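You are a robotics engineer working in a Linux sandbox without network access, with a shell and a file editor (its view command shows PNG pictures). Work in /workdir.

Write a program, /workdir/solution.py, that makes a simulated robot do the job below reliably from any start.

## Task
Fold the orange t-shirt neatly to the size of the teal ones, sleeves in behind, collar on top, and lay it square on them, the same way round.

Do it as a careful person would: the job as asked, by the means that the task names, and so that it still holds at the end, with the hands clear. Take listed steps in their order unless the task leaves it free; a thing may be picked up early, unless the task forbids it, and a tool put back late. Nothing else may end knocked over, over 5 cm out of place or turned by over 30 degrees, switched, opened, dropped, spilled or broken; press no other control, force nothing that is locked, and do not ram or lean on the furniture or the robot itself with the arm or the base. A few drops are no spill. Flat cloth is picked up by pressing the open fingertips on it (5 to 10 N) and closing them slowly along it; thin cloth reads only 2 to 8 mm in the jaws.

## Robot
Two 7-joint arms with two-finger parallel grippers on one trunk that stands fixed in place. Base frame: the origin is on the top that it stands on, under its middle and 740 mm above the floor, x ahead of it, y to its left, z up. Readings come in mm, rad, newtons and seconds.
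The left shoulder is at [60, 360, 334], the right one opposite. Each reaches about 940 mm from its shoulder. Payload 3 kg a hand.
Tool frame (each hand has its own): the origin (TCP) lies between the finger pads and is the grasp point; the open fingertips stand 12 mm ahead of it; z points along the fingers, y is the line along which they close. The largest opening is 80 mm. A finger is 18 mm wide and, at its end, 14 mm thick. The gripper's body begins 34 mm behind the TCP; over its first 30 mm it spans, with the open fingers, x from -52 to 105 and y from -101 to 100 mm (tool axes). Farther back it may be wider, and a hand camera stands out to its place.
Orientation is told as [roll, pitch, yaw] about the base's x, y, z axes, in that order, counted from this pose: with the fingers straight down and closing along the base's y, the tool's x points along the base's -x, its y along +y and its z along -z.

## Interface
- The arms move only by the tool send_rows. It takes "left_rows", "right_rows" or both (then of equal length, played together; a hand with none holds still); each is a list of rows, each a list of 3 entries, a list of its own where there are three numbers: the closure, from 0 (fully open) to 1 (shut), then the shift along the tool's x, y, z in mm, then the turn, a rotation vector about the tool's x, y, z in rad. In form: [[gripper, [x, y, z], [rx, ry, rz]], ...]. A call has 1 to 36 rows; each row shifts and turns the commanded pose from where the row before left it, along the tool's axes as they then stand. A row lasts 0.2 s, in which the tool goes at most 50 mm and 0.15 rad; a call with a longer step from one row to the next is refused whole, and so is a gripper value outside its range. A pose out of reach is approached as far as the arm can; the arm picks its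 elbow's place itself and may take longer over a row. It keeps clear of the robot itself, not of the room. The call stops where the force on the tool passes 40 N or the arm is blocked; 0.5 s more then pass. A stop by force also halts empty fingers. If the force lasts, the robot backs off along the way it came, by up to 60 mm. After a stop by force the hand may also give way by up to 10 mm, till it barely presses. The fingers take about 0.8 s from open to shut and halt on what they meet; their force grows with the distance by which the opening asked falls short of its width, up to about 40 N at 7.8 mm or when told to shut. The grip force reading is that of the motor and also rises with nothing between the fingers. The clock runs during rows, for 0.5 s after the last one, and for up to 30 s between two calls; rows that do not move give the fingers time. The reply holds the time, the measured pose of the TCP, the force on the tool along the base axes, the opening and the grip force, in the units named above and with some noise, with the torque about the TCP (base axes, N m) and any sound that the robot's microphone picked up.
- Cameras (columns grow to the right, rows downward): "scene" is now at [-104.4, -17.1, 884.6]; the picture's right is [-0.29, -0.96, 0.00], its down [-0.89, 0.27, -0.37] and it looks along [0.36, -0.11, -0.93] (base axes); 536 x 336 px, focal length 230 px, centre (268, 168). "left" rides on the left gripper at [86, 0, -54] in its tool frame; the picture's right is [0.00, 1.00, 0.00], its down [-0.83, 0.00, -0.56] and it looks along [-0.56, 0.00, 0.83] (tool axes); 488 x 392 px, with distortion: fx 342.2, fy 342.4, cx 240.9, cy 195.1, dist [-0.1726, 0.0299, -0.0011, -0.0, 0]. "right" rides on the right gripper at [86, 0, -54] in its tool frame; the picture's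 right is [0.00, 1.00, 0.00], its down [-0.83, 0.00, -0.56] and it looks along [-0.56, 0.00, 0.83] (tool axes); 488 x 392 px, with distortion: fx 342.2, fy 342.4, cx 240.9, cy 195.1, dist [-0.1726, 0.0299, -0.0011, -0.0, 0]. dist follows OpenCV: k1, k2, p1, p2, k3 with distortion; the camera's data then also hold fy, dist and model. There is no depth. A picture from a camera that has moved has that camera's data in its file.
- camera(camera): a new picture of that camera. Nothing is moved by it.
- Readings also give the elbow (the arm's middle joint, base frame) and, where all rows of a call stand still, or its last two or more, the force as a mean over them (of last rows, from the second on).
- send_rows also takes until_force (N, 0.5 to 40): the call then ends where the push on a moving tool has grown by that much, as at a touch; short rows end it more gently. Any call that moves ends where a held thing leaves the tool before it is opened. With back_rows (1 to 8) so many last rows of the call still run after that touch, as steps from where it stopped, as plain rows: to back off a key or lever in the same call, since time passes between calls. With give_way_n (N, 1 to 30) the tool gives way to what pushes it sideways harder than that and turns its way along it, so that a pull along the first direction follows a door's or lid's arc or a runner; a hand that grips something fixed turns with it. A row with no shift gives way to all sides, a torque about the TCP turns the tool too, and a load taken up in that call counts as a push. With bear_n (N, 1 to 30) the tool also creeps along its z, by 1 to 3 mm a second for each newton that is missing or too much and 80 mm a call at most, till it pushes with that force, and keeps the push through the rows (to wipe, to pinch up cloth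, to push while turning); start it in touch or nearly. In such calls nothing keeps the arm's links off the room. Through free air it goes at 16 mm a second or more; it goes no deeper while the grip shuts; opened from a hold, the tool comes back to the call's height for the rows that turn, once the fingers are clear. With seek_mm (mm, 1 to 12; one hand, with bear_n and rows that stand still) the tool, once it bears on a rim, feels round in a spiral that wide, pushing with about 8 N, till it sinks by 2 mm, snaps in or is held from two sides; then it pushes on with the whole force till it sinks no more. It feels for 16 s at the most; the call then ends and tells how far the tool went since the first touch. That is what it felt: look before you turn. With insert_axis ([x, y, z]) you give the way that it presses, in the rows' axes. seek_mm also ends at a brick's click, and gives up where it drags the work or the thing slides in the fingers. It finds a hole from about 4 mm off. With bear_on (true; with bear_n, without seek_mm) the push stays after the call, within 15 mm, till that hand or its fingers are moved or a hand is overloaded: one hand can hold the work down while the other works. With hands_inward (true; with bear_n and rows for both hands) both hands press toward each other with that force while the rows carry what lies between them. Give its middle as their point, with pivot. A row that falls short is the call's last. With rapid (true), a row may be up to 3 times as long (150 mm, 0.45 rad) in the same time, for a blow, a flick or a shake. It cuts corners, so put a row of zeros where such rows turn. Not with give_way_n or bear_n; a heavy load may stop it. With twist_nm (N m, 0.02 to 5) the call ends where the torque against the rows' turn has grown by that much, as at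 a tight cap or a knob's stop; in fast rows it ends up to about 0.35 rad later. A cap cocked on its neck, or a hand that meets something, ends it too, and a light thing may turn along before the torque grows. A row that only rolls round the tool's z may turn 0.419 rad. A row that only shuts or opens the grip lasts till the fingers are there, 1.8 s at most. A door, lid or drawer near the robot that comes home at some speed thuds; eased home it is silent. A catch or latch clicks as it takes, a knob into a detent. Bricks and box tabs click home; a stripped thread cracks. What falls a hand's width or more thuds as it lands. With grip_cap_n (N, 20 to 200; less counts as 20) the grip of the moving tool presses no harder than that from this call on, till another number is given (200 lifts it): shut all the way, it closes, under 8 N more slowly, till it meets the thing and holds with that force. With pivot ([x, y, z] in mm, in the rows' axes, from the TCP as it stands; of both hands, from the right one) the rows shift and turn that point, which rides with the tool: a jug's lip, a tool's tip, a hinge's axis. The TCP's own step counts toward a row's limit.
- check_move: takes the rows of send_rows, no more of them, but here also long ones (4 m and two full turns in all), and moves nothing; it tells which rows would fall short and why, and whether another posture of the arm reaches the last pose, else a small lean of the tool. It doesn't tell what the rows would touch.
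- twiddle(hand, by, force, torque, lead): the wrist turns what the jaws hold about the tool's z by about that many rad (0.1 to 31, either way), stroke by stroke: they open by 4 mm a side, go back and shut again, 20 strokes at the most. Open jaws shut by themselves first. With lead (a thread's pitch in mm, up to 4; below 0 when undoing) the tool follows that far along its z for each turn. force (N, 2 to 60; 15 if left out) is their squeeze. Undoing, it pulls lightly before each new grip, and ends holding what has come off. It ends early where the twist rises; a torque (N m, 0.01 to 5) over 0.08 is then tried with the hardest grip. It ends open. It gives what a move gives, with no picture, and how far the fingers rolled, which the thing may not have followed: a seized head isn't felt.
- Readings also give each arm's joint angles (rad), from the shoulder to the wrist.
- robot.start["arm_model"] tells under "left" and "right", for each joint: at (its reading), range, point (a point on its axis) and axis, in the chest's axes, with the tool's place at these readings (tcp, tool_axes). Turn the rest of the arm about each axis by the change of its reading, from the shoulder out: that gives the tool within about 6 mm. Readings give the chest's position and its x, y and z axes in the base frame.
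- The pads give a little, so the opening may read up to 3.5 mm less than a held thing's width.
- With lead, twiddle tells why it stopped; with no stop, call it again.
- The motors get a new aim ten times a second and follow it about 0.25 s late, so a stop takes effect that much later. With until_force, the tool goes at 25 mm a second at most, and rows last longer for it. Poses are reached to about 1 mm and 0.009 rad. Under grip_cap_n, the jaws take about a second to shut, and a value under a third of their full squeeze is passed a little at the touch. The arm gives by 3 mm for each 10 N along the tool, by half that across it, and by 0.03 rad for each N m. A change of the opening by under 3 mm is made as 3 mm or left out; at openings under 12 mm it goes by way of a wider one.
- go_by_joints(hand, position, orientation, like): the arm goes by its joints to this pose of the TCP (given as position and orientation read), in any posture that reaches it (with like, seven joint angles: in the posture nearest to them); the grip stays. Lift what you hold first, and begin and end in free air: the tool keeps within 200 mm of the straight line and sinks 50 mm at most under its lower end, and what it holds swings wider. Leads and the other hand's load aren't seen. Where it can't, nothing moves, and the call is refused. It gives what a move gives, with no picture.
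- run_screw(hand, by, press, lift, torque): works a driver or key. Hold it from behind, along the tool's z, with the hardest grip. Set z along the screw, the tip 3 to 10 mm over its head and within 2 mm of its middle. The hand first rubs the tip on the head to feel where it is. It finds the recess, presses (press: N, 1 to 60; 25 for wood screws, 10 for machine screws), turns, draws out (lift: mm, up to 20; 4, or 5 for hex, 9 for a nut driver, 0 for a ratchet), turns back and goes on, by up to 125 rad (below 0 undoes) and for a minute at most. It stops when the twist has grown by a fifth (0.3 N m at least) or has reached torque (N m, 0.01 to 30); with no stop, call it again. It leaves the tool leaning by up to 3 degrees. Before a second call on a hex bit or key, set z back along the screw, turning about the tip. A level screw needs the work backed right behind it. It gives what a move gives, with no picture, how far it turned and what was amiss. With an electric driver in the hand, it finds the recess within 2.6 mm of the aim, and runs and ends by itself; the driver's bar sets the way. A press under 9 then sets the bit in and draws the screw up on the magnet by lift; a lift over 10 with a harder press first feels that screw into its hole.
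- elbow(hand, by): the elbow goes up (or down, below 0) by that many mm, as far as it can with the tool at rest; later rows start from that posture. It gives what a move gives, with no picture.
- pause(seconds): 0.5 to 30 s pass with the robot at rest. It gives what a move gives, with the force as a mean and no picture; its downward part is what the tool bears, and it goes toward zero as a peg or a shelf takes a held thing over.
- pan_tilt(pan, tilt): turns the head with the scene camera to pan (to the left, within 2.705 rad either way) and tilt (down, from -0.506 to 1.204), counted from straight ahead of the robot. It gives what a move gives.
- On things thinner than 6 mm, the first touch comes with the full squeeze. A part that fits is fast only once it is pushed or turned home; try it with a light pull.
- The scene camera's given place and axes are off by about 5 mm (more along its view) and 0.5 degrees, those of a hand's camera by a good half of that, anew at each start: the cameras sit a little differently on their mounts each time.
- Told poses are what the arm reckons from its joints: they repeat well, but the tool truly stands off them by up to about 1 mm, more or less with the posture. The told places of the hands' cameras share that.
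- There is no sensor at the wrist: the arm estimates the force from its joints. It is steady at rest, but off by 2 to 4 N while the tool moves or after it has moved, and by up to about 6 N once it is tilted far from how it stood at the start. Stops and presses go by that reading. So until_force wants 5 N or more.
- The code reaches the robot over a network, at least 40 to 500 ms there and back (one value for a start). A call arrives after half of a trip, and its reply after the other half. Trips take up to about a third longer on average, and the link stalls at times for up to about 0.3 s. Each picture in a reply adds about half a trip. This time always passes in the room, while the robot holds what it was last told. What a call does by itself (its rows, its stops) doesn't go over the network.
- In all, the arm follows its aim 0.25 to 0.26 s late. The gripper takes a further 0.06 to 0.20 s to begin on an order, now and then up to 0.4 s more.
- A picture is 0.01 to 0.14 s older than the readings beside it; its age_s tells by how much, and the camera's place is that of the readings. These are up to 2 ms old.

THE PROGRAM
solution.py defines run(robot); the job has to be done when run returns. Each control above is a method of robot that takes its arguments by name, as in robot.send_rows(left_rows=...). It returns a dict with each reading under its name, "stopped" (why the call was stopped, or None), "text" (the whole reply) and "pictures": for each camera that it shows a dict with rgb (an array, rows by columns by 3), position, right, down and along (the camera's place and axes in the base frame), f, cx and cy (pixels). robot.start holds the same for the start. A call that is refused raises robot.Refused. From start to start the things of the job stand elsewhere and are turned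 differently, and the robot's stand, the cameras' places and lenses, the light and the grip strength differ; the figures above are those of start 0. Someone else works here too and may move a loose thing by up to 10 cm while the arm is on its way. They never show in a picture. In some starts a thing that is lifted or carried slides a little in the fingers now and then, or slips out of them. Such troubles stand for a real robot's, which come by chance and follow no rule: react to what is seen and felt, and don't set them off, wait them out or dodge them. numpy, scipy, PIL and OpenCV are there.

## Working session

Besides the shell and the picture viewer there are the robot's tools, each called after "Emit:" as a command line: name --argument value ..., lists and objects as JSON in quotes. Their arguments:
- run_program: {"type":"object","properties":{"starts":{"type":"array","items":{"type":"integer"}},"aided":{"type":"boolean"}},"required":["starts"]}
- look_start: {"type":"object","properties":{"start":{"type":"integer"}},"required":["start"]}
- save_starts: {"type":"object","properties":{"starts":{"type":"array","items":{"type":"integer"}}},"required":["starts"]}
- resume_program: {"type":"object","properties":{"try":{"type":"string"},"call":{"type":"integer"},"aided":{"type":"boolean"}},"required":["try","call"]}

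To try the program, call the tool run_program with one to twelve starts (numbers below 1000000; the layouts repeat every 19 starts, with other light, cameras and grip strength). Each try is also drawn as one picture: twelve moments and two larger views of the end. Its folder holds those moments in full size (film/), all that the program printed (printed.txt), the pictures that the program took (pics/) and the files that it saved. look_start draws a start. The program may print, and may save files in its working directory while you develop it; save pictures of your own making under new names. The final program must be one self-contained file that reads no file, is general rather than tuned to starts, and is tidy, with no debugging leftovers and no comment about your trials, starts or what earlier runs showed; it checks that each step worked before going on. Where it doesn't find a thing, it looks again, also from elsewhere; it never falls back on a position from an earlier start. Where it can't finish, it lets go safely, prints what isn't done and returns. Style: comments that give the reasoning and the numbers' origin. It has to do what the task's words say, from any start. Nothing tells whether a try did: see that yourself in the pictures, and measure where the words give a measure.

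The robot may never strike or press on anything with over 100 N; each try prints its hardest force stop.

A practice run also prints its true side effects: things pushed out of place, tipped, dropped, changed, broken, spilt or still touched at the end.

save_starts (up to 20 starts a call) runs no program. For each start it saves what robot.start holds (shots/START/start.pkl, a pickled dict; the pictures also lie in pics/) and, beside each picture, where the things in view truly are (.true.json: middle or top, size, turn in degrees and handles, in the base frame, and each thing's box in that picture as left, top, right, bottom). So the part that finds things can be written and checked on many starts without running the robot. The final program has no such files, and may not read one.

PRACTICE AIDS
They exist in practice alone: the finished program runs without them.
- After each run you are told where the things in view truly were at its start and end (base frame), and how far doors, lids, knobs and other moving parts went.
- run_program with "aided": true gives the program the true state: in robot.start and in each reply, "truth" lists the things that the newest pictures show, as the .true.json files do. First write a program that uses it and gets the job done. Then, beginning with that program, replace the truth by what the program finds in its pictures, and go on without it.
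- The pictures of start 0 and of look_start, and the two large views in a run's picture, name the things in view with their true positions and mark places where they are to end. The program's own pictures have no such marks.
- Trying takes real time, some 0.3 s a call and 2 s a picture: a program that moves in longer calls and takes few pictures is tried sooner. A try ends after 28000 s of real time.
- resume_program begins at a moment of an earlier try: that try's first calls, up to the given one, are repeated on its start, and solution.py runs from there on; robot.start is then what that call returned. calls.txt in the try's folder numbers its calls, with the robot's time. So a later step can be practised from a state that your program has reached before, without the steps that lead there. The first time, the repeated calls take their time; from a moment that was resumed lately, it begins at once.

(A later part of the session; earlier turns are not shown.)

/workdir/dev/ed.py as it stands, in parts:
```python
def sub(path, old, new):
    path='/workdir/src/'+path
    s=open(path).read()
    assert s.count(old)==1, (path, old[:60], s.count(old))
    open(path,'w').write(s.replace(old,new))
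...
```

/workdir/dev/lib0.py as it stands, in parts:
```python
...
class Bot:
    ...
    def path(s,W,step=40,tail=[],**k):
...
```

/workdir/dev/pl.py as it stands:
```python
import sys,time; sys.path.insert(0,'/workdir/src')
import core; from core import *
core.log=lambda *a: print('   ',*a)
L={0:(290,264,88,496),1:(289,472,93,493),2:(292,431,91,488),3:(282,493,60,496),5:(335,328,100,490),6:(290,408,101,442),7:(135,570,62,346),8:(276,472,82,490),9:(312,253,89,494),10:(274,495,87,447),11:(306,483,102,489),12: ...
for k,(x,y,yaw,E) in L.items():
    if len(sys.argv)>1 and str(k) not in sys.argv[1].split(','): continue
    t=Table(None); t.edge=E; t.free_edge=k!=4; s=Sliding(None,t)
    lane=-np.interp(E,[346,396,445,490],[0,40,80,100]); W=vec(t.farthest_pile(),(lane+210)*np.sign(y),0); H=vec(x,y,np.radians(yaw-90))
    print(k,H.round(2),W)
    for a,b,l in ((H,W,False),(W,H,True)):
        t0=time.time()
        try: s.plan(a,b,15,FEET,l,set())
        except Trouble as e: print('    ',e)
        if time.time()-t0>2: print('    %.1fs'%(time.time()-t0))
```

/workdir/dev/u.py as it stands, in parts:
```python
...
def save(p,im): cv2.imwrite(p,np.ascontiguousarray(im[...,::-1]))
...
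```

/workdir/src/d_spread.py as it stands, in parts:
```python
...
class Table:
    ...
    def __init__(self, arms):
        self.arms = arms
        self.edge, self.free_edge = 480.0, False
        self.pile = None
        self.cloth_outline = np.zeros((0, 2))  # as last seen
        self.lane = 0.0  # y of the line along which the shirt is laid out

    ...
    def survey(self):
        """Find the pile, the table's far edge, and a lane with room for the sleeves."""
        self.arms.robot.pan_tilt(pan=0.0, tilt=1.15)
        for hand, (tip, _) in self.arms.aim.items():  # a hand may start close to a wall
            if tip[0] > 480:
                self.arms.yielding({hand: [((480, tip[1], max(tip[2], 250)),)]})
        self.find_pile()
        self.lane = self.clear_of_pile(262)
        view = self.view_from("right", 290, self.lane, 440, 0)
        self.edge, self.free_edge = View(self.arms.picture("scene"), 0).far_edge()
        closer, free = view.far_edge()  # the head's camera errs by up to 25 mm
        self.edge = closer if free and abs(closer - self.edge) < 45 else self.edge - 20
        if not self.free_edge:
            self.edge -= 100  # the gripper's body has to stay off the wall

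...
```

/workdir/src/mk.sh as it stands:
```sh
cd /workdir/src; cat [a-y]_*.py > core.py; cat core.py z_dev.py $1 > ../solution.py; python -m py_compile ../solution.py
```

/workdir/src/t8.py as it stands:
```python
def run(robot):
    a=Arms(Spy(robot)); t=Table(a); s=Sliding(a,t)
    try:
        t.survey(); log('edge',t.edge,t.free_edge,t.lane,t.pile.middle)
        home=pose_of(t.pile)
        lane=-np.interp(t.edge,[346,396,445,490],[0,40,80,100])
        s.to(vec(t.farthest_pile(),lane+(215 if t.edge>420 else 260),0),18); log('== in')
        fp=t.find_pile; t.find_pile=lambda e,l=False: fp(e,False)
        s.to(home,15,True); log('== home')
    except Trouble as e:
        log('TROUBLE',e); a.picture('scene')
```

```bash
cd /workdir/src; cat ../dev/ed.py; python - <<'EOF'
import sys; sys.path.insert(0,'/workdir/dev')
from ed import *
sub('d_spread.py',"self.edge, self.free_edge = 480.0, False\n","self.edge, self.free_edge, self.wall = 480.0, False, np.inf\n")
sub('d_spread.py',"            self.edge -= 100  # the gripper's","            self.wall, self.edge = self.edge, self.edge - 100  # the gripper's")
EOF
sed -i 's/t.free_edge=k!=4;/t.free_edge=k!=4; t.wall=605 if k==4 else np.inf;/; s/s.plan(a,b,15,FEET,l,set())/s.plan(a,b,15,FEET,set())/' ../dev/pl.py; sh mk.sh t8.py; python ../dev/pl.py
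```

```text
def sub(path, old, new):
    path='/workdir/src/'+path
    s=open(path).read()
    assert s.count(old)==1, (path, old[:60], s.count(old))
    open(path,'w').write(s.replace(old,new))
def between(path, start, end, new):
    path='/workdir/src/'+path
    s=open(path).read()
    assert s.count(start)==1, (path,start,s.count(start))
    i=s.index(start); j=s.index(end,i+1) if end else len(s)
    open(path,'w').write(s[:i]+new+s[j:])
0 [ 2.90e+02  2.64e+02 -3.00e-02] [434. 110.   0.]
    route 817 [('left', 3, 0.45, 140, [274.64, 124.78, -0.18]), ('right', 0, 0.45, 160, [434.0, 110.0, 0.0])]
    route 697 [('left', 1, 0.45, 149, [436.6, 258.88, -0.03]), ('left', 2, 0.45, 147, [290.0, 264.0, -0.03])]
1 [2.89e+02 4.72e+02 5.00e-02] [431. 110.   0.]
    route 1017 [('left', 3, 0.45, 355, [280.97, 117.33, -0.1]), ('right', 0, 0.45, 150, [431.0, 110.0, 0.0])]
    route 898 [('left', 1, 0.45, 381, [374.0, 487.13, 0.3]), ('left', 2, 0.45, 86, [289.0, 472.0, 0.05])]
2 [2.92e+02 4.31e+02 2.00e-02] [426.         110.88888889   0.        ]
    route 990 [('left', 3, 0.45, 320, [294.79, 110.89, 0.0]), ('right', 0, 0.45, 131, [426.0, 110.89, 0.0])]
    route 853 [('left', 1, 0.45, 330, [401.26, 440.17, 0.15]), ('left', 2, 0.45, 110, [292.0, 431.0, 0.02])]
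3 [282.   493.    -0.52] [434. 110.   0.]
    route 1311 [('left', 0, 0.45, 160, [420.56, 413.0, -0.52]), ('left', 3, 0.45, 81, [408.62, 333.23, 0.23]), ('left', 3, 0.45, 225, [434.0, 110.0, -0.0])]
    route 929 [('left', 1, 0.45, 342, [434.0, 452.27, 0.0]), ('left', 2, 0.45, 157, [282.0, 493.0, -0.52])]
5 [3.35e+02 3.28e+02 1.70e-01] [428. 110.   0.]
    route 698 [('left', 3, 0.45, 219, [354.07, 110.0, 0.0]), ('right', 0, 0.45, 74, [428.0, 110.0, 0.0])]
    route 698 [('left', 2, 0.3, 74, [354.07, 110.0, 0.0]), ('left', 1, 0.45, 219, [335.0, 328.0, 0.17])]
6 [2.90e+02 4.08e+02 1.90e-01] [380.         132.44897959   0.        ]
    route 811 [('left', 3, 0.45, 277, [316.53, 132.45, -0.0]), ('right', 0, 0.45, 63, [380.0, 132.45, -0.0])]
    route 744 [('left', 2, 0.45, 63, [316.53, 132.45, 0.0]), ('left', 1, 0.45, 277, [290.0, 408.0, 0.19])]
7 [ 1.35e+02  5.70e+02 -4.90e-01] [284. 210.   0.]
    route 1703 [('left', 2, 0.45, 90, [49.45, 597.94, -0.14]), ('left', 0, 0.3, 235, [284.0, 581.19, 0.0]), ('left', 3, 0.45, 371, [284.0, 210.0, 0.0])]
    route 1080 [('right', 1, 0.45, 323, [284.0, 532.85, 0.0]), ('left', 2, 0.45, 154, [135.0, 570.0, -0.49])]
8 [ 2.76e+02  4.72e+02 -1.40e-01] [428. 110.   0.]
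    route 1166 [('left', 1, 0.45, 98, [246.18, 564.97, 0.76]), ('left', 3, 0.45, 490, [428.0, 110.0, 0.0])]
    route 911 [('left', 1, 0.45, 364, [400.75, 472.65, 0.15]), ('left', 2, 0.45, 125, [276.0, 472.0, -0.14])]
9 [ 3.12e+02  2.53e+02 -2.00e-02] [432. 110.   0.]
    route 707 [('left', 3, 0.45, 132, [299.77, 121.1, -0.17]), ('right', 0, 0.45, 133, [432.0, 110.0, -0.0])]
    route 663 [('left', 1, 0.45, 141, [433.23, 250.88, -0.02]), ('left', 2, 0.45, 121, [312.0, 253.0, -0.02])]
10 [ 2.74e+02  4.95e+02 -5.00e-02] [385.         129.11111111   0.        ]
    route 1149 [('left', 3, 0.3, 371, [282.4, 124.1, 0.1]), ('right', 0, 0.45, 103, [385.0, 129.11, -0.0])]
    route 878 [('left', 1, 0.45, 371, [357.2, 499.07, 0.15]), ('left', 2, 0.45, 83, [274.0, 495.0, -0.05])]
11 [3.06e+02 4.83e+02 2.10e-01] [427.         110.44444444   0.        ]
    route 864 [('left', 3, 0.45, 375, [345.16, 110.44, 0.0]), ('right', 0, 0.45, 82, [427.0, 110.44, 0.0])]
    route 843 [('left', 1, 0.45, 59, [413.89, 167.73, 0.45]), ('left', 1, 0.45, 333, [306.0, 483.0, 0.21])]
12 [215.  160.   -0.4] [337.         167.55102041   0.        ]
    route 1742 [('left', 1, 0.45, 592, [142.02, 747.59, 0.65]), ('left', 3, 0.45, 612, [337.0, 167.55, -0.0])]
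    route 597 [('left', 3, 0.3, 32, [337.0, 135.18, 0.0]), ('left', 2, 0.45, 124, [215.0, 160.0, -0.4])]
13 [ 3.00e+02  4.84e+02 -3.80e-01] [425.         111.33333333   0.        ]
    route 1341 [('left', 1, 0.45, 135, [291.09, 618.78, 0.52]), ('left', 3, 0.45, 525, [425.0, 111.33, 0.0])]
    route 902 [('left', 1, 0.45, 348, [425.0, 459.7, 0.0]), ('left', 2, 0.45, 127, [300.0, 484.0, -0.38])]
14 [ 8.10e+01  5.86e+02 -3.30e-01] [334. 170.   0.]
    route 1373 [('left', 0, 0.3, 263, [339.82, 538.47, -0.03]), ('left', 3, 0.3, 369, [334.0, 170.0, -0.0])]
    route 1108 [('left', 1, 0.45, 374, [334.0, 543.66, 0.0]), ('left', 2, 0.45, 257, [81.0, 586.0, -0.33])]
15 [ 1.67e+02  5.44e+02 -1.40e-01] [334. 170.   0.]
    route 1505 [('left', 0, 0.45, 90, [256.12, 531.47, -0.14]), ('left', 3, 0.45, 95, [271.35, 437.34, 0.46]), ('left', 3, 0.45, 275, [334.0, 170.0, 0.0])]
     there is no way to slide the pile
    2.5s
16 [2.81e+02 4.09e+02 3.10e-01] [432. 110.   0.]
    route 880 [('left', 3, 0.45, 292, [306.97, 118.51, -0.14]), ('right', 0, 0.45, 125, [432.0, 110.0, 0.0])]
    route 782 [('left', 1, 0.45, 138, [381.51, 238.28, 0.75]), ('left', 1, 0.45, 198, [281.0, 409.0, 0.31])]
17 [ 2.42e+02  5.75e+02 -2.00e-02] [383. 130.   0.]
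    route 1190 [('left', 0, 0.45, 145, [386.86, 572.47, -0.02]), ('left', 3, 0.45, 442, [383.0, 130.0, -0.0])]
    route 976 [('left', 1, 0.45, 453, [349.03, 582.1, 0.15]), ('left', 2, 0.45, 107, [242.0, 575.0, -0.02])]
18 [2.86e+02 4.03e+02 3.00e-02] [378.         134.08163265   0.        ]
    route 910 [('left', 3, 0.45, 269, [290.69, 134.08, -0.0]), ('right', 0, 0.45, 87, [378.0, 134.08, -0.0])]
    route 757 [('left', 2, 0.45, 87, [290.69, 134.08, 0.0]), ('right', 1, 0.45, 269, [286.0, 403.0, 0.03])]
4 [ 170.  -167.    -3.3] [ 386. -110.    0.]
     there is no way to slide the pile
    route 1117 [('left', 3, 0.45, 40, [392.92, -149.4, 0.35]), ('right', 1, 0.3, 119, [301.72, -72.89, 1.4]), ('left', 1, 0.3, 162, [170.0, -167.0, 2.98])]
```

```bash
cd /workdir; ls shots | head -30 | paste -s; python - <<'EOF'
import json,glob
for s in range(19):
    seen={}
    for f in glob.glob(f'shots/{s}/pics/*.true.json'):
        d=json.load(open(f))
        for t in (d if isinstance(d,list) else d.get('things',d)):
            if isinstance(t,dict) and 'shirt' not in t['name']: seen[t['name']]=(t.get('centre') or t.get('top'),t.get('size'))
    print(s,seen)
EOF
python - <<'EOF'
from PIL import Image
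import glob
W=Image.new('RGB',(536*3,336*2))
for i,s in enumerate((7,14,15,17,4,12)):
    f=glob.glob(f'/workdir/shots/{s}/pics/*scene.png')[0]
    W.paste(Image.open(f).convert('RGB'),(536*(i%3),336*(i//3)))
W.save('/tmp/m0.png')
EOF
```

```text
0	1	10	11	12	13	14	15	16	17	18	2	3	4	5	6	7	8	9
0 {}
1 {}
2 {}
3 {}
4 {'nail brush': ([560.0, 510.0, 17.0], [95.0, 36.0, 34.0]), 'bar of soap': ([535.0, 640.0, 15.0], [87.0, 57.0, 30.0])}
5 {}
6 {}
7 {}
8 {}
9 {}
10 {}
11 {}
12 {}
13 {}
14 {}
15 {}
16 {}
17 {}
18 {}
```

View /tmp/m0.png

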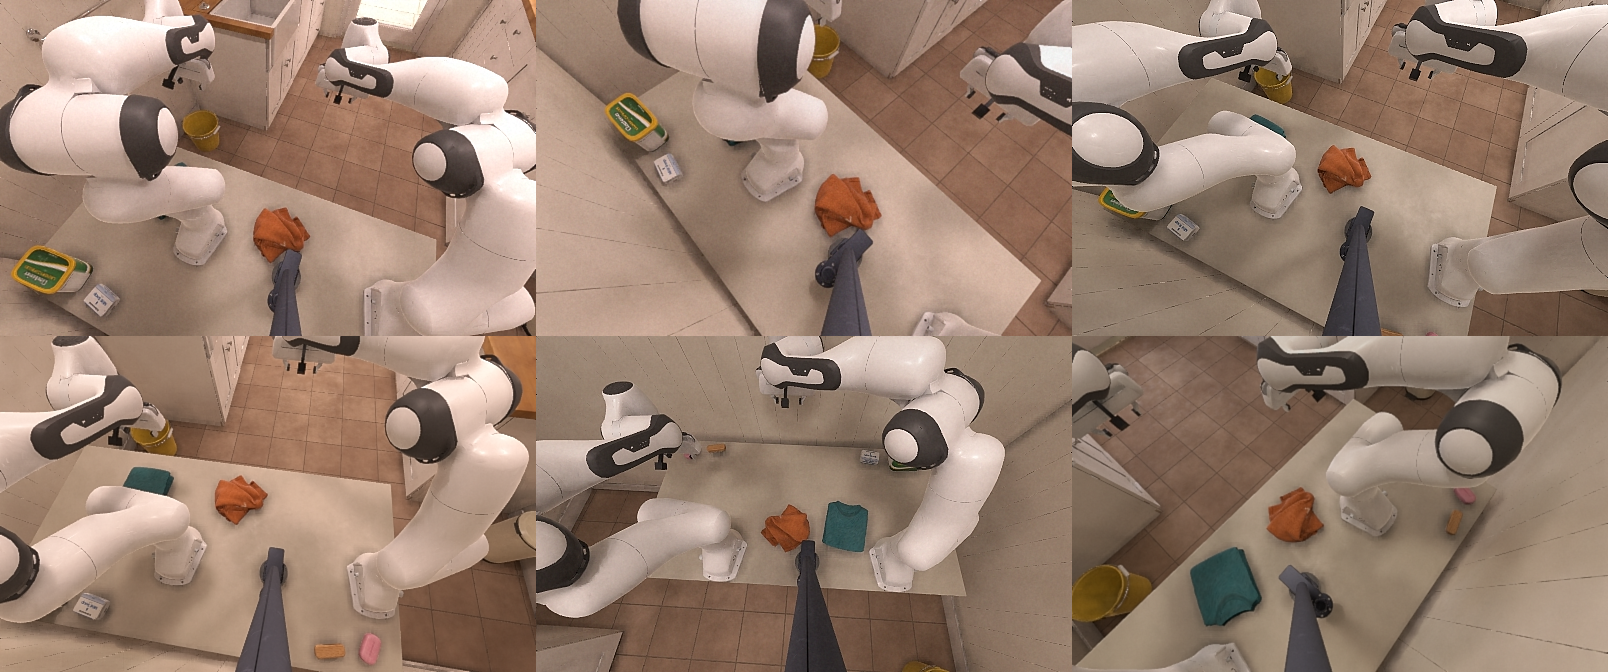

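```bash
cd /workdir; cat dev/hv.py; for s in 21 37 27 30; do echo == $s; grep -nE "^(edge|collar|creases|sleeve|crease|hem)" runs/058_start$s/log.txt | cut -c1-150; ls runs/058_start$s/pics | grep png | paste -s; done; tail -42 runs/058_start21/calls.txt | paste -s
```

```text
import sys,glob,re,json
from u import *
# high hand views: hv.py run start first last cols
ims=[]; run=sys.argv[1]; cols=int(sys.argv[2])
for spec in sys.argv[3:]:
    s,a,b=spec.split(':'); d=f'/workdir/runs/{run}_start{s}'
    for p in sorted(glob.glob(d+'/pics/*_right.png')+glob.glob(d+'/pics/*_left.png')):
        n=int(p.split('/')[-1][:3])
        if not int(a)<=n<=int(b): continue
        c=loadpic(p)
        if c['position'][2]<430: continue
        y=c['position'][1]; x=c['position'][0]; box=(x-250,x+190,y-280,y+280); res=560/(1900//cols)
        im=grid(top(c,*box,res,4),*box,res)[:int(438/res),:int(558/res)]; im=np.ascontiguousarray(im); cv2.putText(im,s+'/'+p.split('/')[-1][:5],(3,16),0,.5,(0,0,255),1); ims.append(im)
save('/tmp/m0.png',tile(ims,cols))
== 21
11:edge 492.0 True 0.0 [298.50124338 426.48631072]
67:collar [453.74666667  -2.        ] 0.029991004856878146 1.9679988698170519 (None, None)
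68:sleeve -1 189.94474204702752 [ 345.66832606 -195.27254818]
78:crease -1 [105.72200663 103.59213716]
81:crease -1 [98.25405073 91.54130622]
87:collar [453.33333333  -4.        ] 2.7755575615628914e-16 1.502154411245319 (None, None)
88:sleeve 1 239.87025473249028 [337.33423128 235.87025473]
97:crease 1 [95.75043379 94.31414358]
103:collar [453.33333333  -4.        ] 2.7755575615628914e-16 1.5079264170173248 (None, None)
104:creases {'left': np.float64(98.00000000000001), 'right': np.float64(95.99999999999999)}
119:hem width 182.6599999999999 (array([272., -92.]), array([354.,  94.]))
125:hem width 158.0 (array([278., -86.]), array([354.,  78.]))
000_left.png	000_right.png	000_scene.png	007_left.png	011_right.png	012_scene.png	013_right.png	015_right.png	017_right.png	018_right.png	022_right.png	030_left.png	037_left.png	041_left.png	054_right.png	060_left.png	074_right.png	079_left.png	086_right.png	088_right.png	094_right.png	097_right.png	105_left.png	111_right.png	114_left.png	123_scene.png	126_scene.png	128_scene.png	131_scene.png	140_left.png	143_right.png	148_left.png	158_left.png
== 37
11:edge 445.0 True 0.0 [292.84193677 403.959195  ]
118:collar [385.74666667   4.        ] 0.029991004856878146 1.8749052967234754 (None, None)
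119:sleeve -1 190.76980664502585 [ 278.26564034 -190.08006454]
129:crease -1 [103.71206114 101.57520622]
132:crease -1 [99.90383887 91.56314158]
138:collar [385.61818182   2.        ] 0.029991004856878146 1.789049738140646 (None, None)
139:sleeve 1 253.42786613621138 [264.99211318 251.92310097]
148:crease 1 [100.47927153 103.1525423 ]
151:crease 1 [97.84682858 91.03596042]
157:collar [385.45555556   4.        ] 0.029991004856878146 1.732077013895196 (None, None)
158:creases {'left': np.float64(96.0347123246427), 'right': np.float64(100.71617358360521)}
174:hem width 188.0 (array([ 266., -110.]), array([328.,  82.]))
180:hem width 160.0 (array([258., -94.]), array([328.,  70.]))
000_left.png	000_right.png	000_scene.png	007_left.png	011_right.png	012_scene.png	013_right.png	015_right.png	018_right.png	019_right.png	022_right.png	032_left.png	039_left.png	045_left.png	052_right.png	062_left.png	069_left.png	074_left.png	081_right.png	090_left.png	096_left.png	100_left.png	112_right.png	118_left.png	130_right.png	134_left.png	141_right.png	143_right.png	149_right.png	152_right.png	159_left.png	162_left.png	167_right.png	171_left.png	180_scene.png	183_scene.png	185_scene.png	188_scene.png	196_left.png	200_right.png	204_left.png	214_left.png	217_left.png	227_left.png	230_left.png	239_left.png
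== 27
11:edge 493.0 True 0.0 [276.59697539 467.41522738]
67:collar [463.26153846  12.        ] 0.029991004856878146 2.2425554243736068 (None, None)
68:sleeve -1 217.5462037284673 [ 356.33081036 -208.85199935]
78:crease -1 [ 99.7533608 101.5541317]
81:crease -1 [96.25381561 89.5688118 ]
87:collar [462.96  12.  ] 0.029991004856878146 2.012145833964016 (None, None)
88:sleeve 1 245.52993547439996 [340.37544933 253.96286258]
97:crease 1 [98.4879278  98.69412958]
101:crease 1 [94.11838002 88.9517867 ]
107:collar [462.18307692  14.        ] 0.029991004856878146 1.9130116348298172 (None, None)
108:creases {'left': np.float64(95.63994177580221), 'right': np.float64(102.21172731981805)}
123:hem width 158.0 (array([254., -82.]), array([354.,  78.]))
129:hem width 144.0 (array([246., -68.]), array([354.,  80.]))
000_left.png	000_right.png	000_scene.png	007_left.png	011_right.png	012_scene.png	013_right.png	015_right.png	018_right.png	019_right.png	022_right.png	032_left.png	039_left.png	043_left.png	057_right.png	063_left.png	077_right.png	082_left.png	089_right.png	091_right.png	097_right.png	101_right.png	108_left.png	110_left.png	116_right.png	119_left.png	128_scene.png	131_scene.png	133_scene.png	136_scene.png	145_left.png	148_right.png	153_left.png	163_left.png	166_left.png	176_left.png	179_left.png	190_left.png
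== 30
11:edge 495.0 True 0.0 [311.37356248 483.45136842]
61:collar [467.66153846  -6.        ] -0.029991004856877595 3.8283163301345127 (None, None)
62:sleeve -1 184.26379274321553 [ 348.44154607 -186.77009303]
72:crease -1 [110.5026846  107.62326679]
75:crease -1 [96.15562889 90.71647534]
81:collar [466.86  -8.  ] -0.029991004856877595 3.1095084713266545 (None, None)
82:sleeve 1 206.6588862628725 [359.60463957 201.96952266]
91:crease 1 [105.98204712 107.58148513]
94:crease 1 [98.04373155 89.6001142 ]
100:collar [465.66153846  -8.        ] -0.029991004856877595 2.9192254210436035 (None, None)
101:creases {'left': np.float64(95.5167927242455), 'right': np.float64(94.25595054310436)}
116:hem width 158.0 (array([262., -70.]), array([354.,  88.]))
122:hem width 140.0 (array([260., -54.]), array([354.,  90.]))
000_left.png	000_right.png	000_scene.png	007_left.png	011_right.png	012_scene.png	013_right.png	015_right.png	017_right.png	018_right.png	022_right.png	030_left.png	034_left.png	047_right.png	053_left.png	067_right.png	072_left.png	079_right.png	081_right.png	088_right.png	091_right.png	098_left.png	100_left.png	106_right.png	110_left.png	118_scene.png	121_scene.png	123_scene.png	126_scene.png	135_left.png	139_right.png	143_left.png	154_left.png	157_left.png	167_left.png	170_left.png	179_left.png	182_left.png	195_left.png	198_left.png	210_left.png	211_scene.png
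91 169.5 s go_by_joints	92 171.4 s go_by_joints	93 171.5 s camera	94 172.8 s send_rows	95 173.8 s send_rows	96 175.2 s send_rows	97 180.8 s send_rows	98 183.9 s send_rows	99 187.0 s send_rows	100 187.1 s camera	101 190.7 s send_rows	102 192.5 s send_rows	103 192.6 s camera	104 197.0 s send_rows	105 197.1 s camera	106 200.7 s send_rows	107 202.4 s send_rows	108 202.5 s camera	109 205.0 s send_rows	110 207.0 s send_rows	111 208.4 s send_rows	112 209.9 s send_rows	113 211.3 s send_rows	114 213.4 s go_by_joints	115 217.4 s go_by_joints	116 217.5 s camera	117 219.5 s go_by_joints	118 222.3 s go_by_joints	119 222.3 s camera	120 225.4 s go_by_joints	121 228.3 s go_by_joints	122 228.4 s check_move	123 228.5 s camera	124 229.9 s send_rows	125 231.0 s send_rows	126 232.4 s send_rows	127 234.2 s send_rows	128 240.2 s send_rows	129 241.8 s send_rows	130 242.8 s send_rows	131 244.8 s go_by_joints	132 244.9 s camera
```

```bash
cd /workdir; python dev/hv.py 058 4 21:74:112 37:130:168 27:116:116 30:106:106; for s in 21 37 27 30; do echo == $s; grep -n camera runs/058_start$s/calls.txt | cut -d: -f2 | awk '{print $1}' | paste -s; sed -n '98,108p' runs/058_start21/log.txt | head -0; done; sed -n '95,112p' runs/058_start21/log.txt | cut -c1-140
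```

```text
== 21
6	9	10	11	13	15	16	19	26	31	34	44	49	59	63	69	71	76	79	85	90	93	100	103	105	108	116	119	123	132
== 37
6	9	10	11	13	15	16	19	27	32	36	42	49	54	58	64	71	76	79	89	94	104	108	114	116	121	124	130	132	137	140	148	151	153	156	164	167	171	180	183	192	195	204
== 27
6	9	10	11	13	15	16	19	26	31	34	44	49	59	63	69	71	76	79	85	87	92	95	102	105	107	110	118	121	125	134	137	146	149	159
== 30
6	9	10	11	13	15	16	19	26	29	39	44	54	58	64	66	71	74	80	82	87	90	97	100	102	105	113	116	120	129	132	141	144	152	155	166	169	180	181
jump t=157.3 r=1221 l [429 196 400] F0 g63.8 u-38 q[ 0.5 -0.1 -0.2  2.   0.2  1.8  0.3] 
pic left [[138, -122, 15], [139, 124, 10], [347, -4, 40], [378, -3, 17]] [442.0, -3.0, 2.0] 0.54 53.0
crease 1 [95.75043379 94.31414358]
send t=158.9 r=1237 r [337 -17  46] F0 g63.8 u163 q[-0.3  0.6  1.   2.6  0.7 -0.  -0. ] 
send t=160.5 r=1244 r [337 -31 136] F-0 g63.8 u-10 q[ 0.   0.   0.8  2.6 -0.   0.5  0.9] 
jump t=162.8 r=1247 l [440 480 320] F0 g63.8 u-143 q[-0.3 -0.5 -0.   2.5 -0.   1.1 -0.8] 
jump t=165.4 r=1250 r [422   0 440] F0 g63.8 u40 q[0.4 0.2 0.3 1.6 0.3 1.9 0.7] 
pic right [[138, -122, 15], [139, 125, 10], [335, -4, 39], [378, -4, 17]] [442.0, -3.0, 2.0] 0.54 43.0
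collar [453.33333333  -4.        ] 2.7755575615628914e-16 1.5079264170173248 (None, None)
creases {'left': np.float64(98.00000000000001), 'right': np.float64(95.99999999999999)}
jump t=169.5 r=1257 r [417 -99 140] F1 g63.8 u-6 q[ 0.3  0.   0.3  2.6  0.7  0.5 -1.6] 
jump t=171.4 r=1260 l [416  91 140] F-2 g63.8 u-2 q[ 0.   0.   0.6  2.6  0.7  0.5 -1.6] 
pic left [[138, -122, 15], [139, 125, 10], [335, -4, 39], [378, -4, 17]] [442.0, -3.0, 2.0] 0.54 43.0
send t=172.8 r=1262 l [416  61  75] F0 g63.8 u79 q[ 0.1  0.3  0.6  2.6  0.7  0.2 -1.6] r [416 -69  75] F2 g63.8 u66 q[ 0.3  0.3  0.4  2.6  0
send t=173.8 r=1265 l [416  61  18] F-1 g73.9 u146 q[ 0.   0.5  0.6  2.6  0.5 -0.  -1.5] r [416 -69  17] F0 g73.7 u132 q[ 0.2  0.5  0.5  2.5
send t=175.2 r=1278 l [416  61   6] F6 g73.9 u157 q[ 0.1  0.6  0.6  2.5  0.5 -0.  -1.5] r [416 -69   6] F9 g73.7 u144 q[ 0.2  0.5  0.5  2.5 
SHUT 5.6 left joints allow a turn about the tool's z of: [3.491, 0.0] | right joints allow a turn about the tool's z of: [0.175, -3.491]
send t=180.8 r=1345 l [417  60   7] F7 g6.3 u157 q[ 0.1  0.6  0.6  2.5  0.5 -0.1 -1.5] r [417 -69   6] F11 g4.6 u148 q[ 0.2  0.5  0.6  2.5  
```

View /tmp/m0.png

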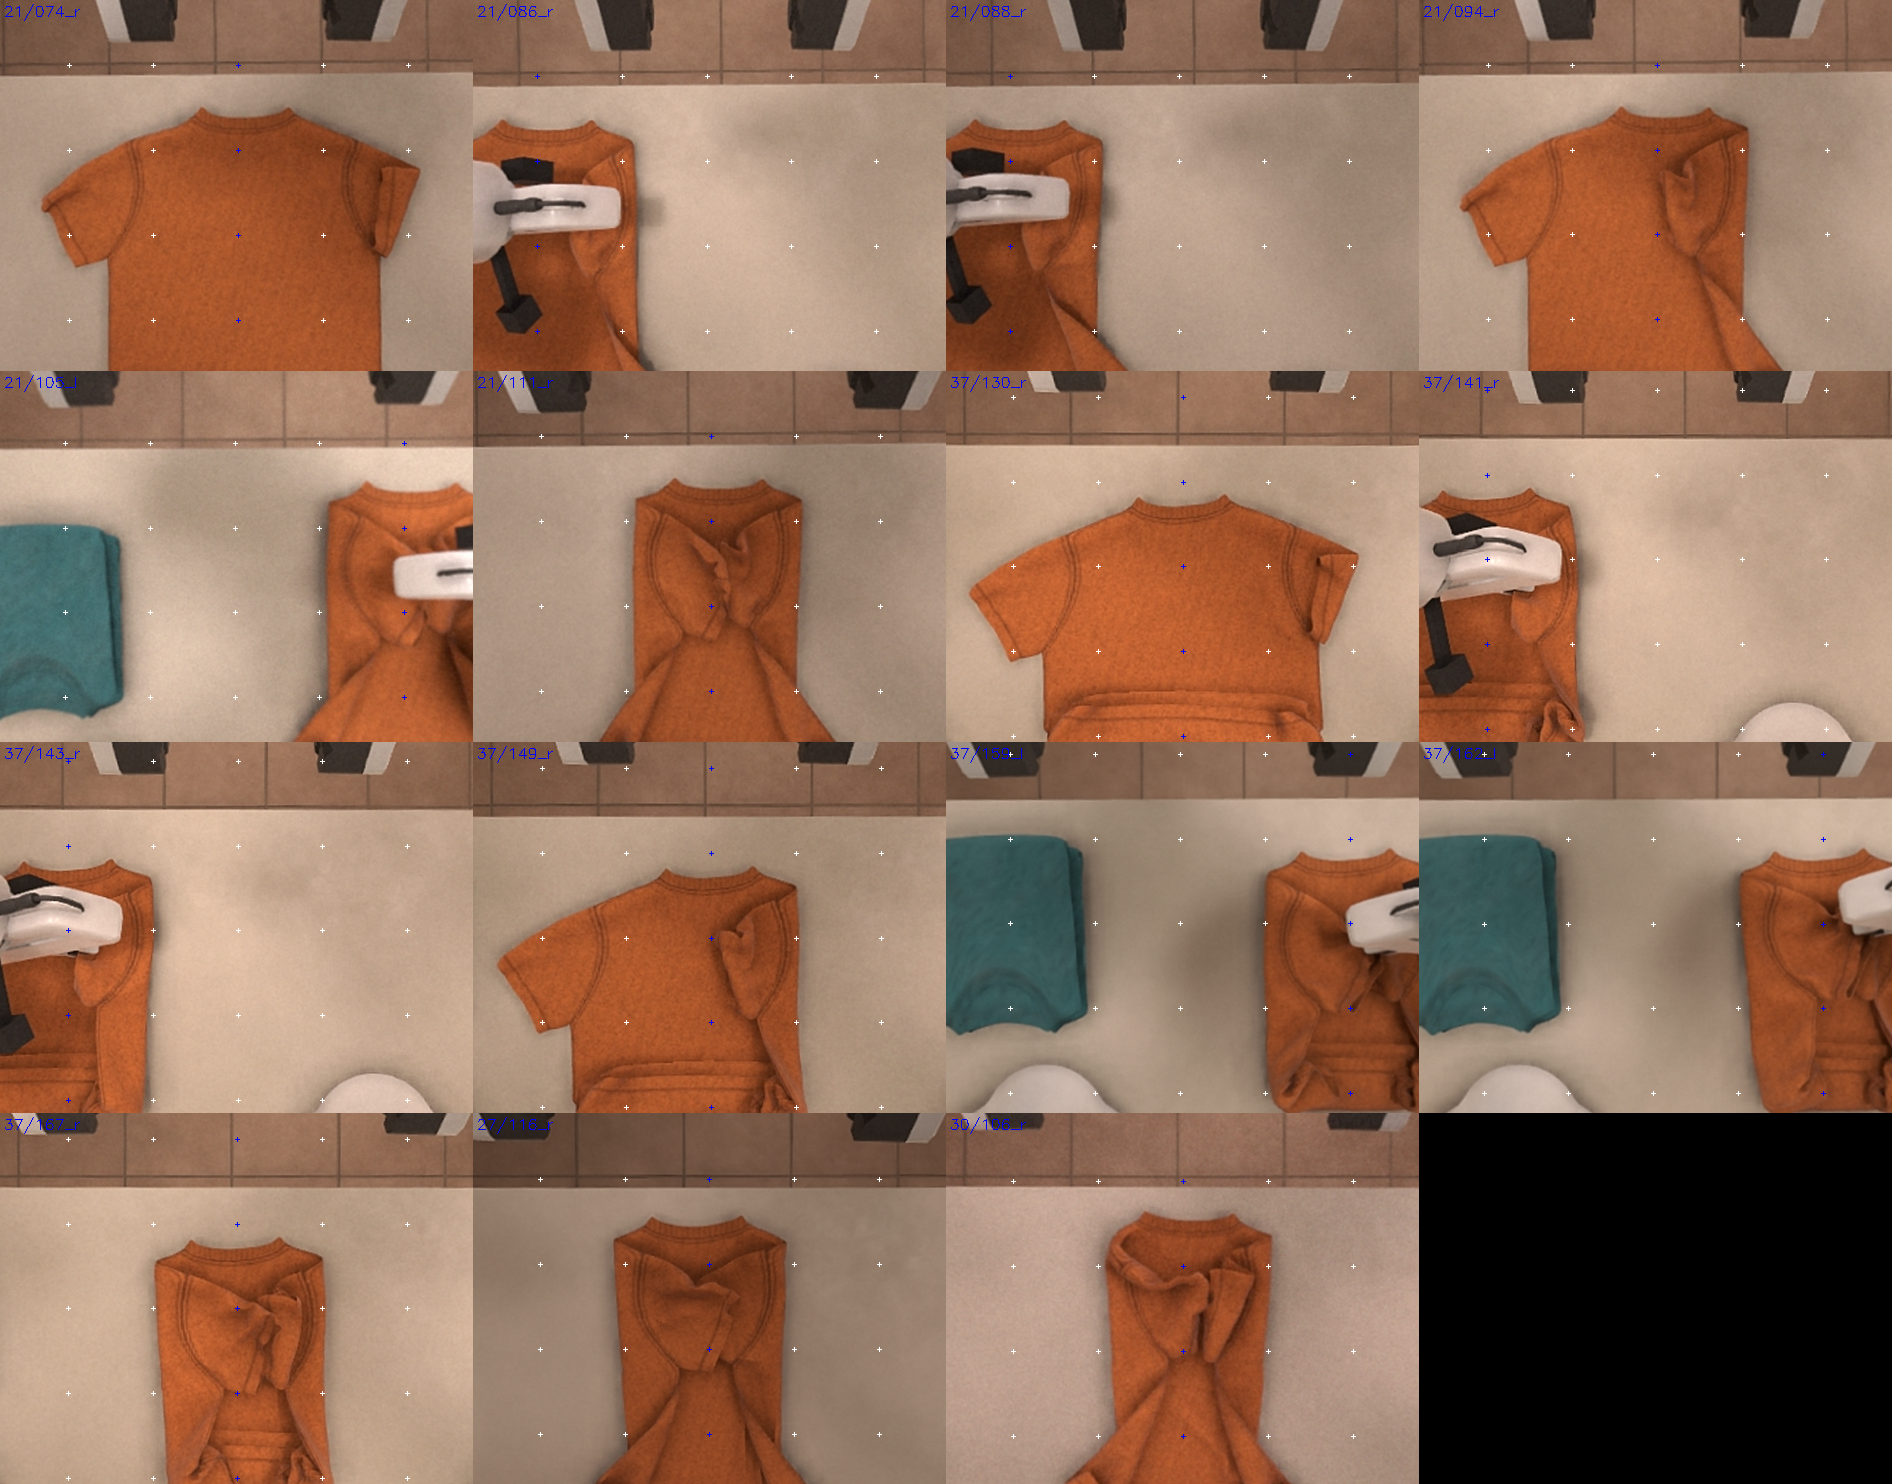

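```bash
cd /workdir; cat dev/wg.py; python dev/wg.py 058 20,21,22,24,25,26,27,29,30,32,35,37 2; grep -H "^wedge" runs/058_start*/log.txt | sed 's/runs.058_start//; s/.log.txt//' | awk '{k=$1; c[k]++; if(c[k]<=2) print}' | cut -c1-150
```

```text
import sys,glob,re,json
from u import *
# wedge views: wg.py run starts [maxn]
run=sys.argv[1]; ims=[]; n=int(sys.argv[3]) if len(sys.argv)>3 else 1
for s in sys.argv[2].split(','):
    d=f'/workdir/runs/{run}_start{s}'
    ps=[p for p in sorted(glob.glob(d+'/pics/*_left.png')) if int(p.split('/')[-1][:3])>15]
    cams=[(p,loadpic(p)) for p in ps]; cams=[(p,c) for p,c in cams if c['position'][2]>400 and abs(c['position'][1])<150][(int(sys.argv[4]) if len(sys.argv)>4 else 0):n]
    for p,c in cams:
        y=c['position'][1]; x=320; box=(x-150,x+150,y-400,y+160); res=1.4
        im=top(c,*box,res,4)[:213,:399]; cv2.putText(im,s+'/'+p.split('/')[-1][:3],(3,16),0,.5,(0,0,255),1); ims.append(np.ascontiguousarray(im))
save('/tmp/m0.png',tile(ims,4))
20:wedge [327.68720379 -68.87203791] [0.98545581 0.1699319 ] [255.76686451 158.91298146] True 0.0
21:wedge [312.34101382 -77.29953917] [0.98932696 0.14571259] [283.33853434 136.77642366] False 0.0
21:wedge [327.56682028 -79.39170507] [0.9973946 0.0721389] [271.73688113 140.8894619 ] True -0.7
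22:wedge [276.88888889 -69.33333333] None [333.12390538 157.99060095] False 0.0
22:wedge [349.5        -64.98684211] [-0.98711322  0.16002339] [488.0844082  121.06310386] True -0.7
24:wedge [ 309.71551724 -116.06034483] [0.95670801 0.29104946] [213.10810686  86.25650759] True 0.0
25:wedge [273.69491525 -70.11864407] [0.95664635 0.29125206] [220.37918062 117.35195996] False 0.0
25:wedge None None [343.39448979 185.60688633] False -0.7
26:wedge [289.87665198 -73.14537445] [0.95748847 0.28847153] [165.88328157 137.12947481] True 0.0
27:wedge [320.61083744 -65.77339901] [0.99075401 0.13567051] [274.3909574  137.35935279] False 0.0
27:wedge [356.03045685 -69.83756345] [ 0.99615318 -0.08762903] [292.24549332 173.31313519] True -0.7
29:wedge [300.44549763 -73.76303318] [0.95325185 0.30217694] [264.36348201 137.34807633] False 0.0
29:wedge [325.75 -74.25] [0.99171146 0.12848494] [257.6589163  139.52300456] True -0.7
30:wedge [356.02380952 -67.42857143] [0.97693184 0.21355135] [259.10836393 136.60298136] True 0.0
32:wedge [322.51239669 -69.42975207] [0.97835431 0.20693682] [264.20322463 141.43374912] False 0.0
32:wedge [409.21904762 -63.6952381 ] None [415.4280789  176.56693067] False -0.7
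35:wedge [323.57788945 -75.38693467] [0.98405551 0.17786162] [296.29927305 136.0018445 ] False 0.0
35:wedge [373.28       -61.89333333] None [329.48601328 169.87112894] False -0.7
37:wedge [310.4744186  -66.86511628] [0.98389475 0.17874874] [265.93958541 147.08553927] False 0.0
37:wedge [357.5443038  -70.88607595] None [297.59085245 169.96652018] False -0.7
```

View /tmp/m0.png

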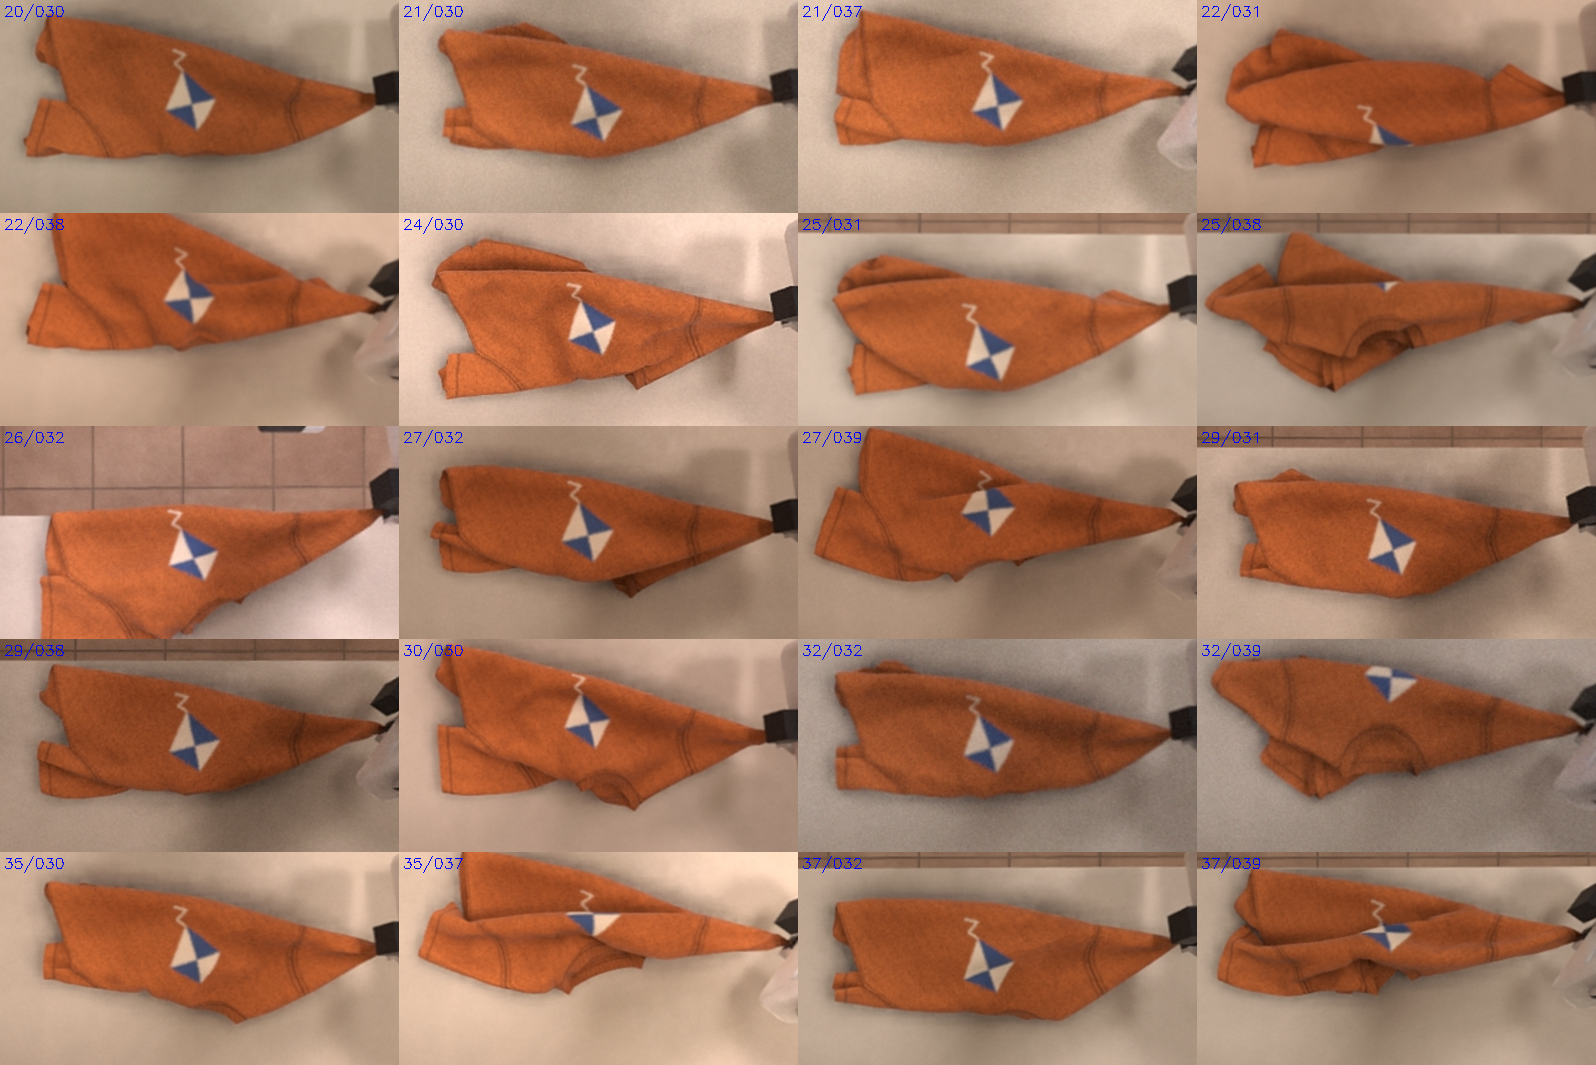

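```bash
cd /workdir; cat dev/fl.py; cat dev/u.py; for s in 20 29 24 26 32; do echo == $s; grep -E "^(collar|sleeve|crease|TROUBLE|edge)" runs/058_start$s/log.txt | cut -c1-130; done; python dev/hv.py 058 5 20:55:120 29:65:130 24:55:120 26:55:120
```

```text
import sys,glob,re,json
from u import *
# high views of a hand, late ones: fl.py run starts first_call [cols]
run=sys.argv[1]; ims=[]
for s in sys.argv[2].split(','):
    d=f'/workdir/runs/{run}_start{s}'
    cams=[(p,loadpic(p)) for p in sorted(glob.glob(d+'/pics/*_right.png')) if int(p.split('/')[-1][:3])>=int(sys.argv[3])]
    cams=[(p,c) for p,c in cams if c['position'][2]>430][:int(sys.argv[4]) if len(sys.argv)>4 else 5]
    n=int(sys.argv[4]) if len(sys.argv)>4 else 5
    row=[]
    for p,c in cams:
        y=c['position'][1]; x=c['position'][0]; box=(x-230,x+210,y-280,y+280); res=560/(1900//n)
        im=grid(top(c,*box,res,4),*box,res)[:int(438/res),:int(558/res)]; im=np.ascontiguousarray(im); cv2.putText(im,s+'/'+p.split('/')[-1][:3],(3,16),0,.5,(0,0,255),1); row.append(im)
    while row and len(row)<n: row.append(row[0]*0)
    ims+=row
save('/tmp/m0.png',tile(ims,n))
import numpy as np, cv2, pickle, json
def project(cam,P):
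    P=np.asarray(P,float); d=P-np.array(cam['position'])
    x=d@np.array(cam['right']); y=d@np.array(cam['down']); z=d@np.array(cam['along'])
    zz=np.maximum(z,1e-3); x=x/zz; y=y/zz
    r2=x*x+y*y
    if 'dist' in cam:
        k1,k2,p1,p2,k3=cam['dist']; k=1+k1*r2+k2*r2*r2+k3*r2**3
        x,y=x*k+2*p1*x*y+p2*(r2+2*x*x), y*k+p1*(r2+2*y*y)+2*p2*x*y
    u=cam['cx']+cam['f']*x; v=cam['cy']+cam.get('fy',cam['f'])*y
    bad=(z<1)|(r2>(1.3 if 'dist' in cam else 9))
    return np.stack([np.where(bad,-1e4,u),np.where(bad,-1e4,v)],-1)
def top(cam,x0,x1,y0,y1,res=2.0,z=0):
    xs=np.arange(x1,x0,-res); ys=np.arange(y1,y0,-res)
    X,Y=np.meshgrid(xs,ys,indexing='ij')
    uv=project(cam,np.stack([X,Y,np.full_like(X,z)],-1)).astype(np.float32)
    return cv2.remap(cam['rgb'],uv[...,0],uv[...,1],cv2.INTER_CUBIC)
def grid(im,x0,x1,y0,y1,res,step=100):
    im=im.copy()
    for x in range(int(np.ceil(x0/step))*step,int(x1),step):
        r=int((x1-x)/res); 
        for y in range(int(np.ceil(y0/step))*step,int(y1),step):
            c=int((y1-y)/res); cv2.drawMarker(im,(c,r),(0,0,255) if (x==0 or y==0) else (255,255,255),cv2.MARKER_CROSS,4,1)
    return im
def loadpic(path):
    cam=json.load(open(path.replace('.png','.json')))
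    cam['rgb']=cv2.imread(path)[...,::-1].copy()
    return cam
def save(p,im): cv2.imwrite(p,np.ascontiguousarray(im[...,::-1]))
def tile(ims,n):
    ims=list(ims)
    while len(ims)%n: ims.append(ims[0]*0)
    return np.vstack([np.hstack(ims[j:j+n]) for j in range(0,len(ims),n)])
== 20
edge 494.0 True 0.0 [291.33596087 468.67112477]
collar [450.76666667 -60.        ] -0.2637118344622656 3.171153492971672 (None, None)
sleeve -1 154.159670800331 [ 301.98344628 -179.50848378]
crease -1 [  0.         112.26045377]
crease -1 [  0.         121.82168283]
crease -1 [  0.         129.24655192]
collar [478.61818182 -44.        ] -0.11942892601833806 3.2912453203362313 (None, None)
sleeve 1 250.5336610041818 [370.71434631 221.27951613]
crease 1 [ 96.14173145 102.32434335]
crease 1 [95.89223966 95.2951945 ]
crease 1 [95.8951704  90.86512498]
collar [479.26666667 -46.        ] -0.14888994760949684 3.4089889908071727 (None, None)
creases {'left': np.float64(97.61082390735672), 'right': np.float64(148.4243408366653)}
== 29
edge 443.0 True 0.0 [274.62585549 490.96715278]
collar [381.86666667 -70.        ] -0.2914567944778666 3.5037608855790716 (None, None)
sleeve -1 153.93389651268873 [ 224.77634169 -183.58460868]
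crease -1 [  0.         117.81139452]
crease -1 [  0.         120.21307741]
crease -1 [  0.         128.34359552]
collar [403.22307692  34.        ] 0.1488899476094974 3.495868777686961 (None, None)
sleeve 1 195.74038372002587 [256.39515399 209.90602532]
crease 1 [110.49254591 109.13170604]
crease 1 [93.26343602 89.21659707]
collar [404.18666667  34.        ] 0.17809293823119765 3.4559153977335813 (None, None)
creases {'left': np.float64(104.55586960964723), 'right': np.float64(147.72570468033973)}
TROUBLE the folded shirt does not lie square on the pile
== 24
edge 490.0 True -44.709409773039795 [330.8760727  323.10096124]
collar [446.45607644 -52.70940977] -0.029991004856877595 3.3628970952703443 (None, None)
sleeve -1 177.62427128925745 [ 328.71748325 -226.88143621]
crease -1 [  0.        105.7065894]
crease -1 [ 0.         98.07964894]
crease -1 [ 0.         96.43297772]
collar [471.77607644 -18.70940977] 0.11942892601833861 3.0716373487330646 (None, None)
sleeve 1 244.49549922006958 [324.49772553 209.86676283]
crease 1 [106.81174989 106.98219346]
crease 1 [95.09977444 92.72337185]
collar [470.56       -16.70940977] 0.11942892601833861 2.7053679577412058 (None, None)
creases {'left': np.float64(94.31596189188295), 'right': np.float64(144.83808857196624)}
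== 26
edge 345.0 True 0.0 [139.03105478 567.66709406]
collar [293.88444444  70.        ] 0.26371183446226615 5.583996205814389 (None, None)
sleeve -1 225.3843016488875 [ 218.55305412 -183.79453254]
crease -1 [93.49909233 94.35121024]
collar [292.46222222  70.        ] 0.23554498072086338 5.984728806546988 (None, None)
sleeve 1 171.9534300420782 [130.15183543 207.88186619]
TROUBLE the right hand can't reach the cloth there
== 32
edge 491.0 True 0.0 [305.15119272 481.10348173]
collar [455.81818182  -6.        ] 2.7755575615628914e-16 1.1274180365089492 (array([305.18007663,  -1.70881226]), array([-0.99745
TROUBLE the shirt does not lie on its front
```

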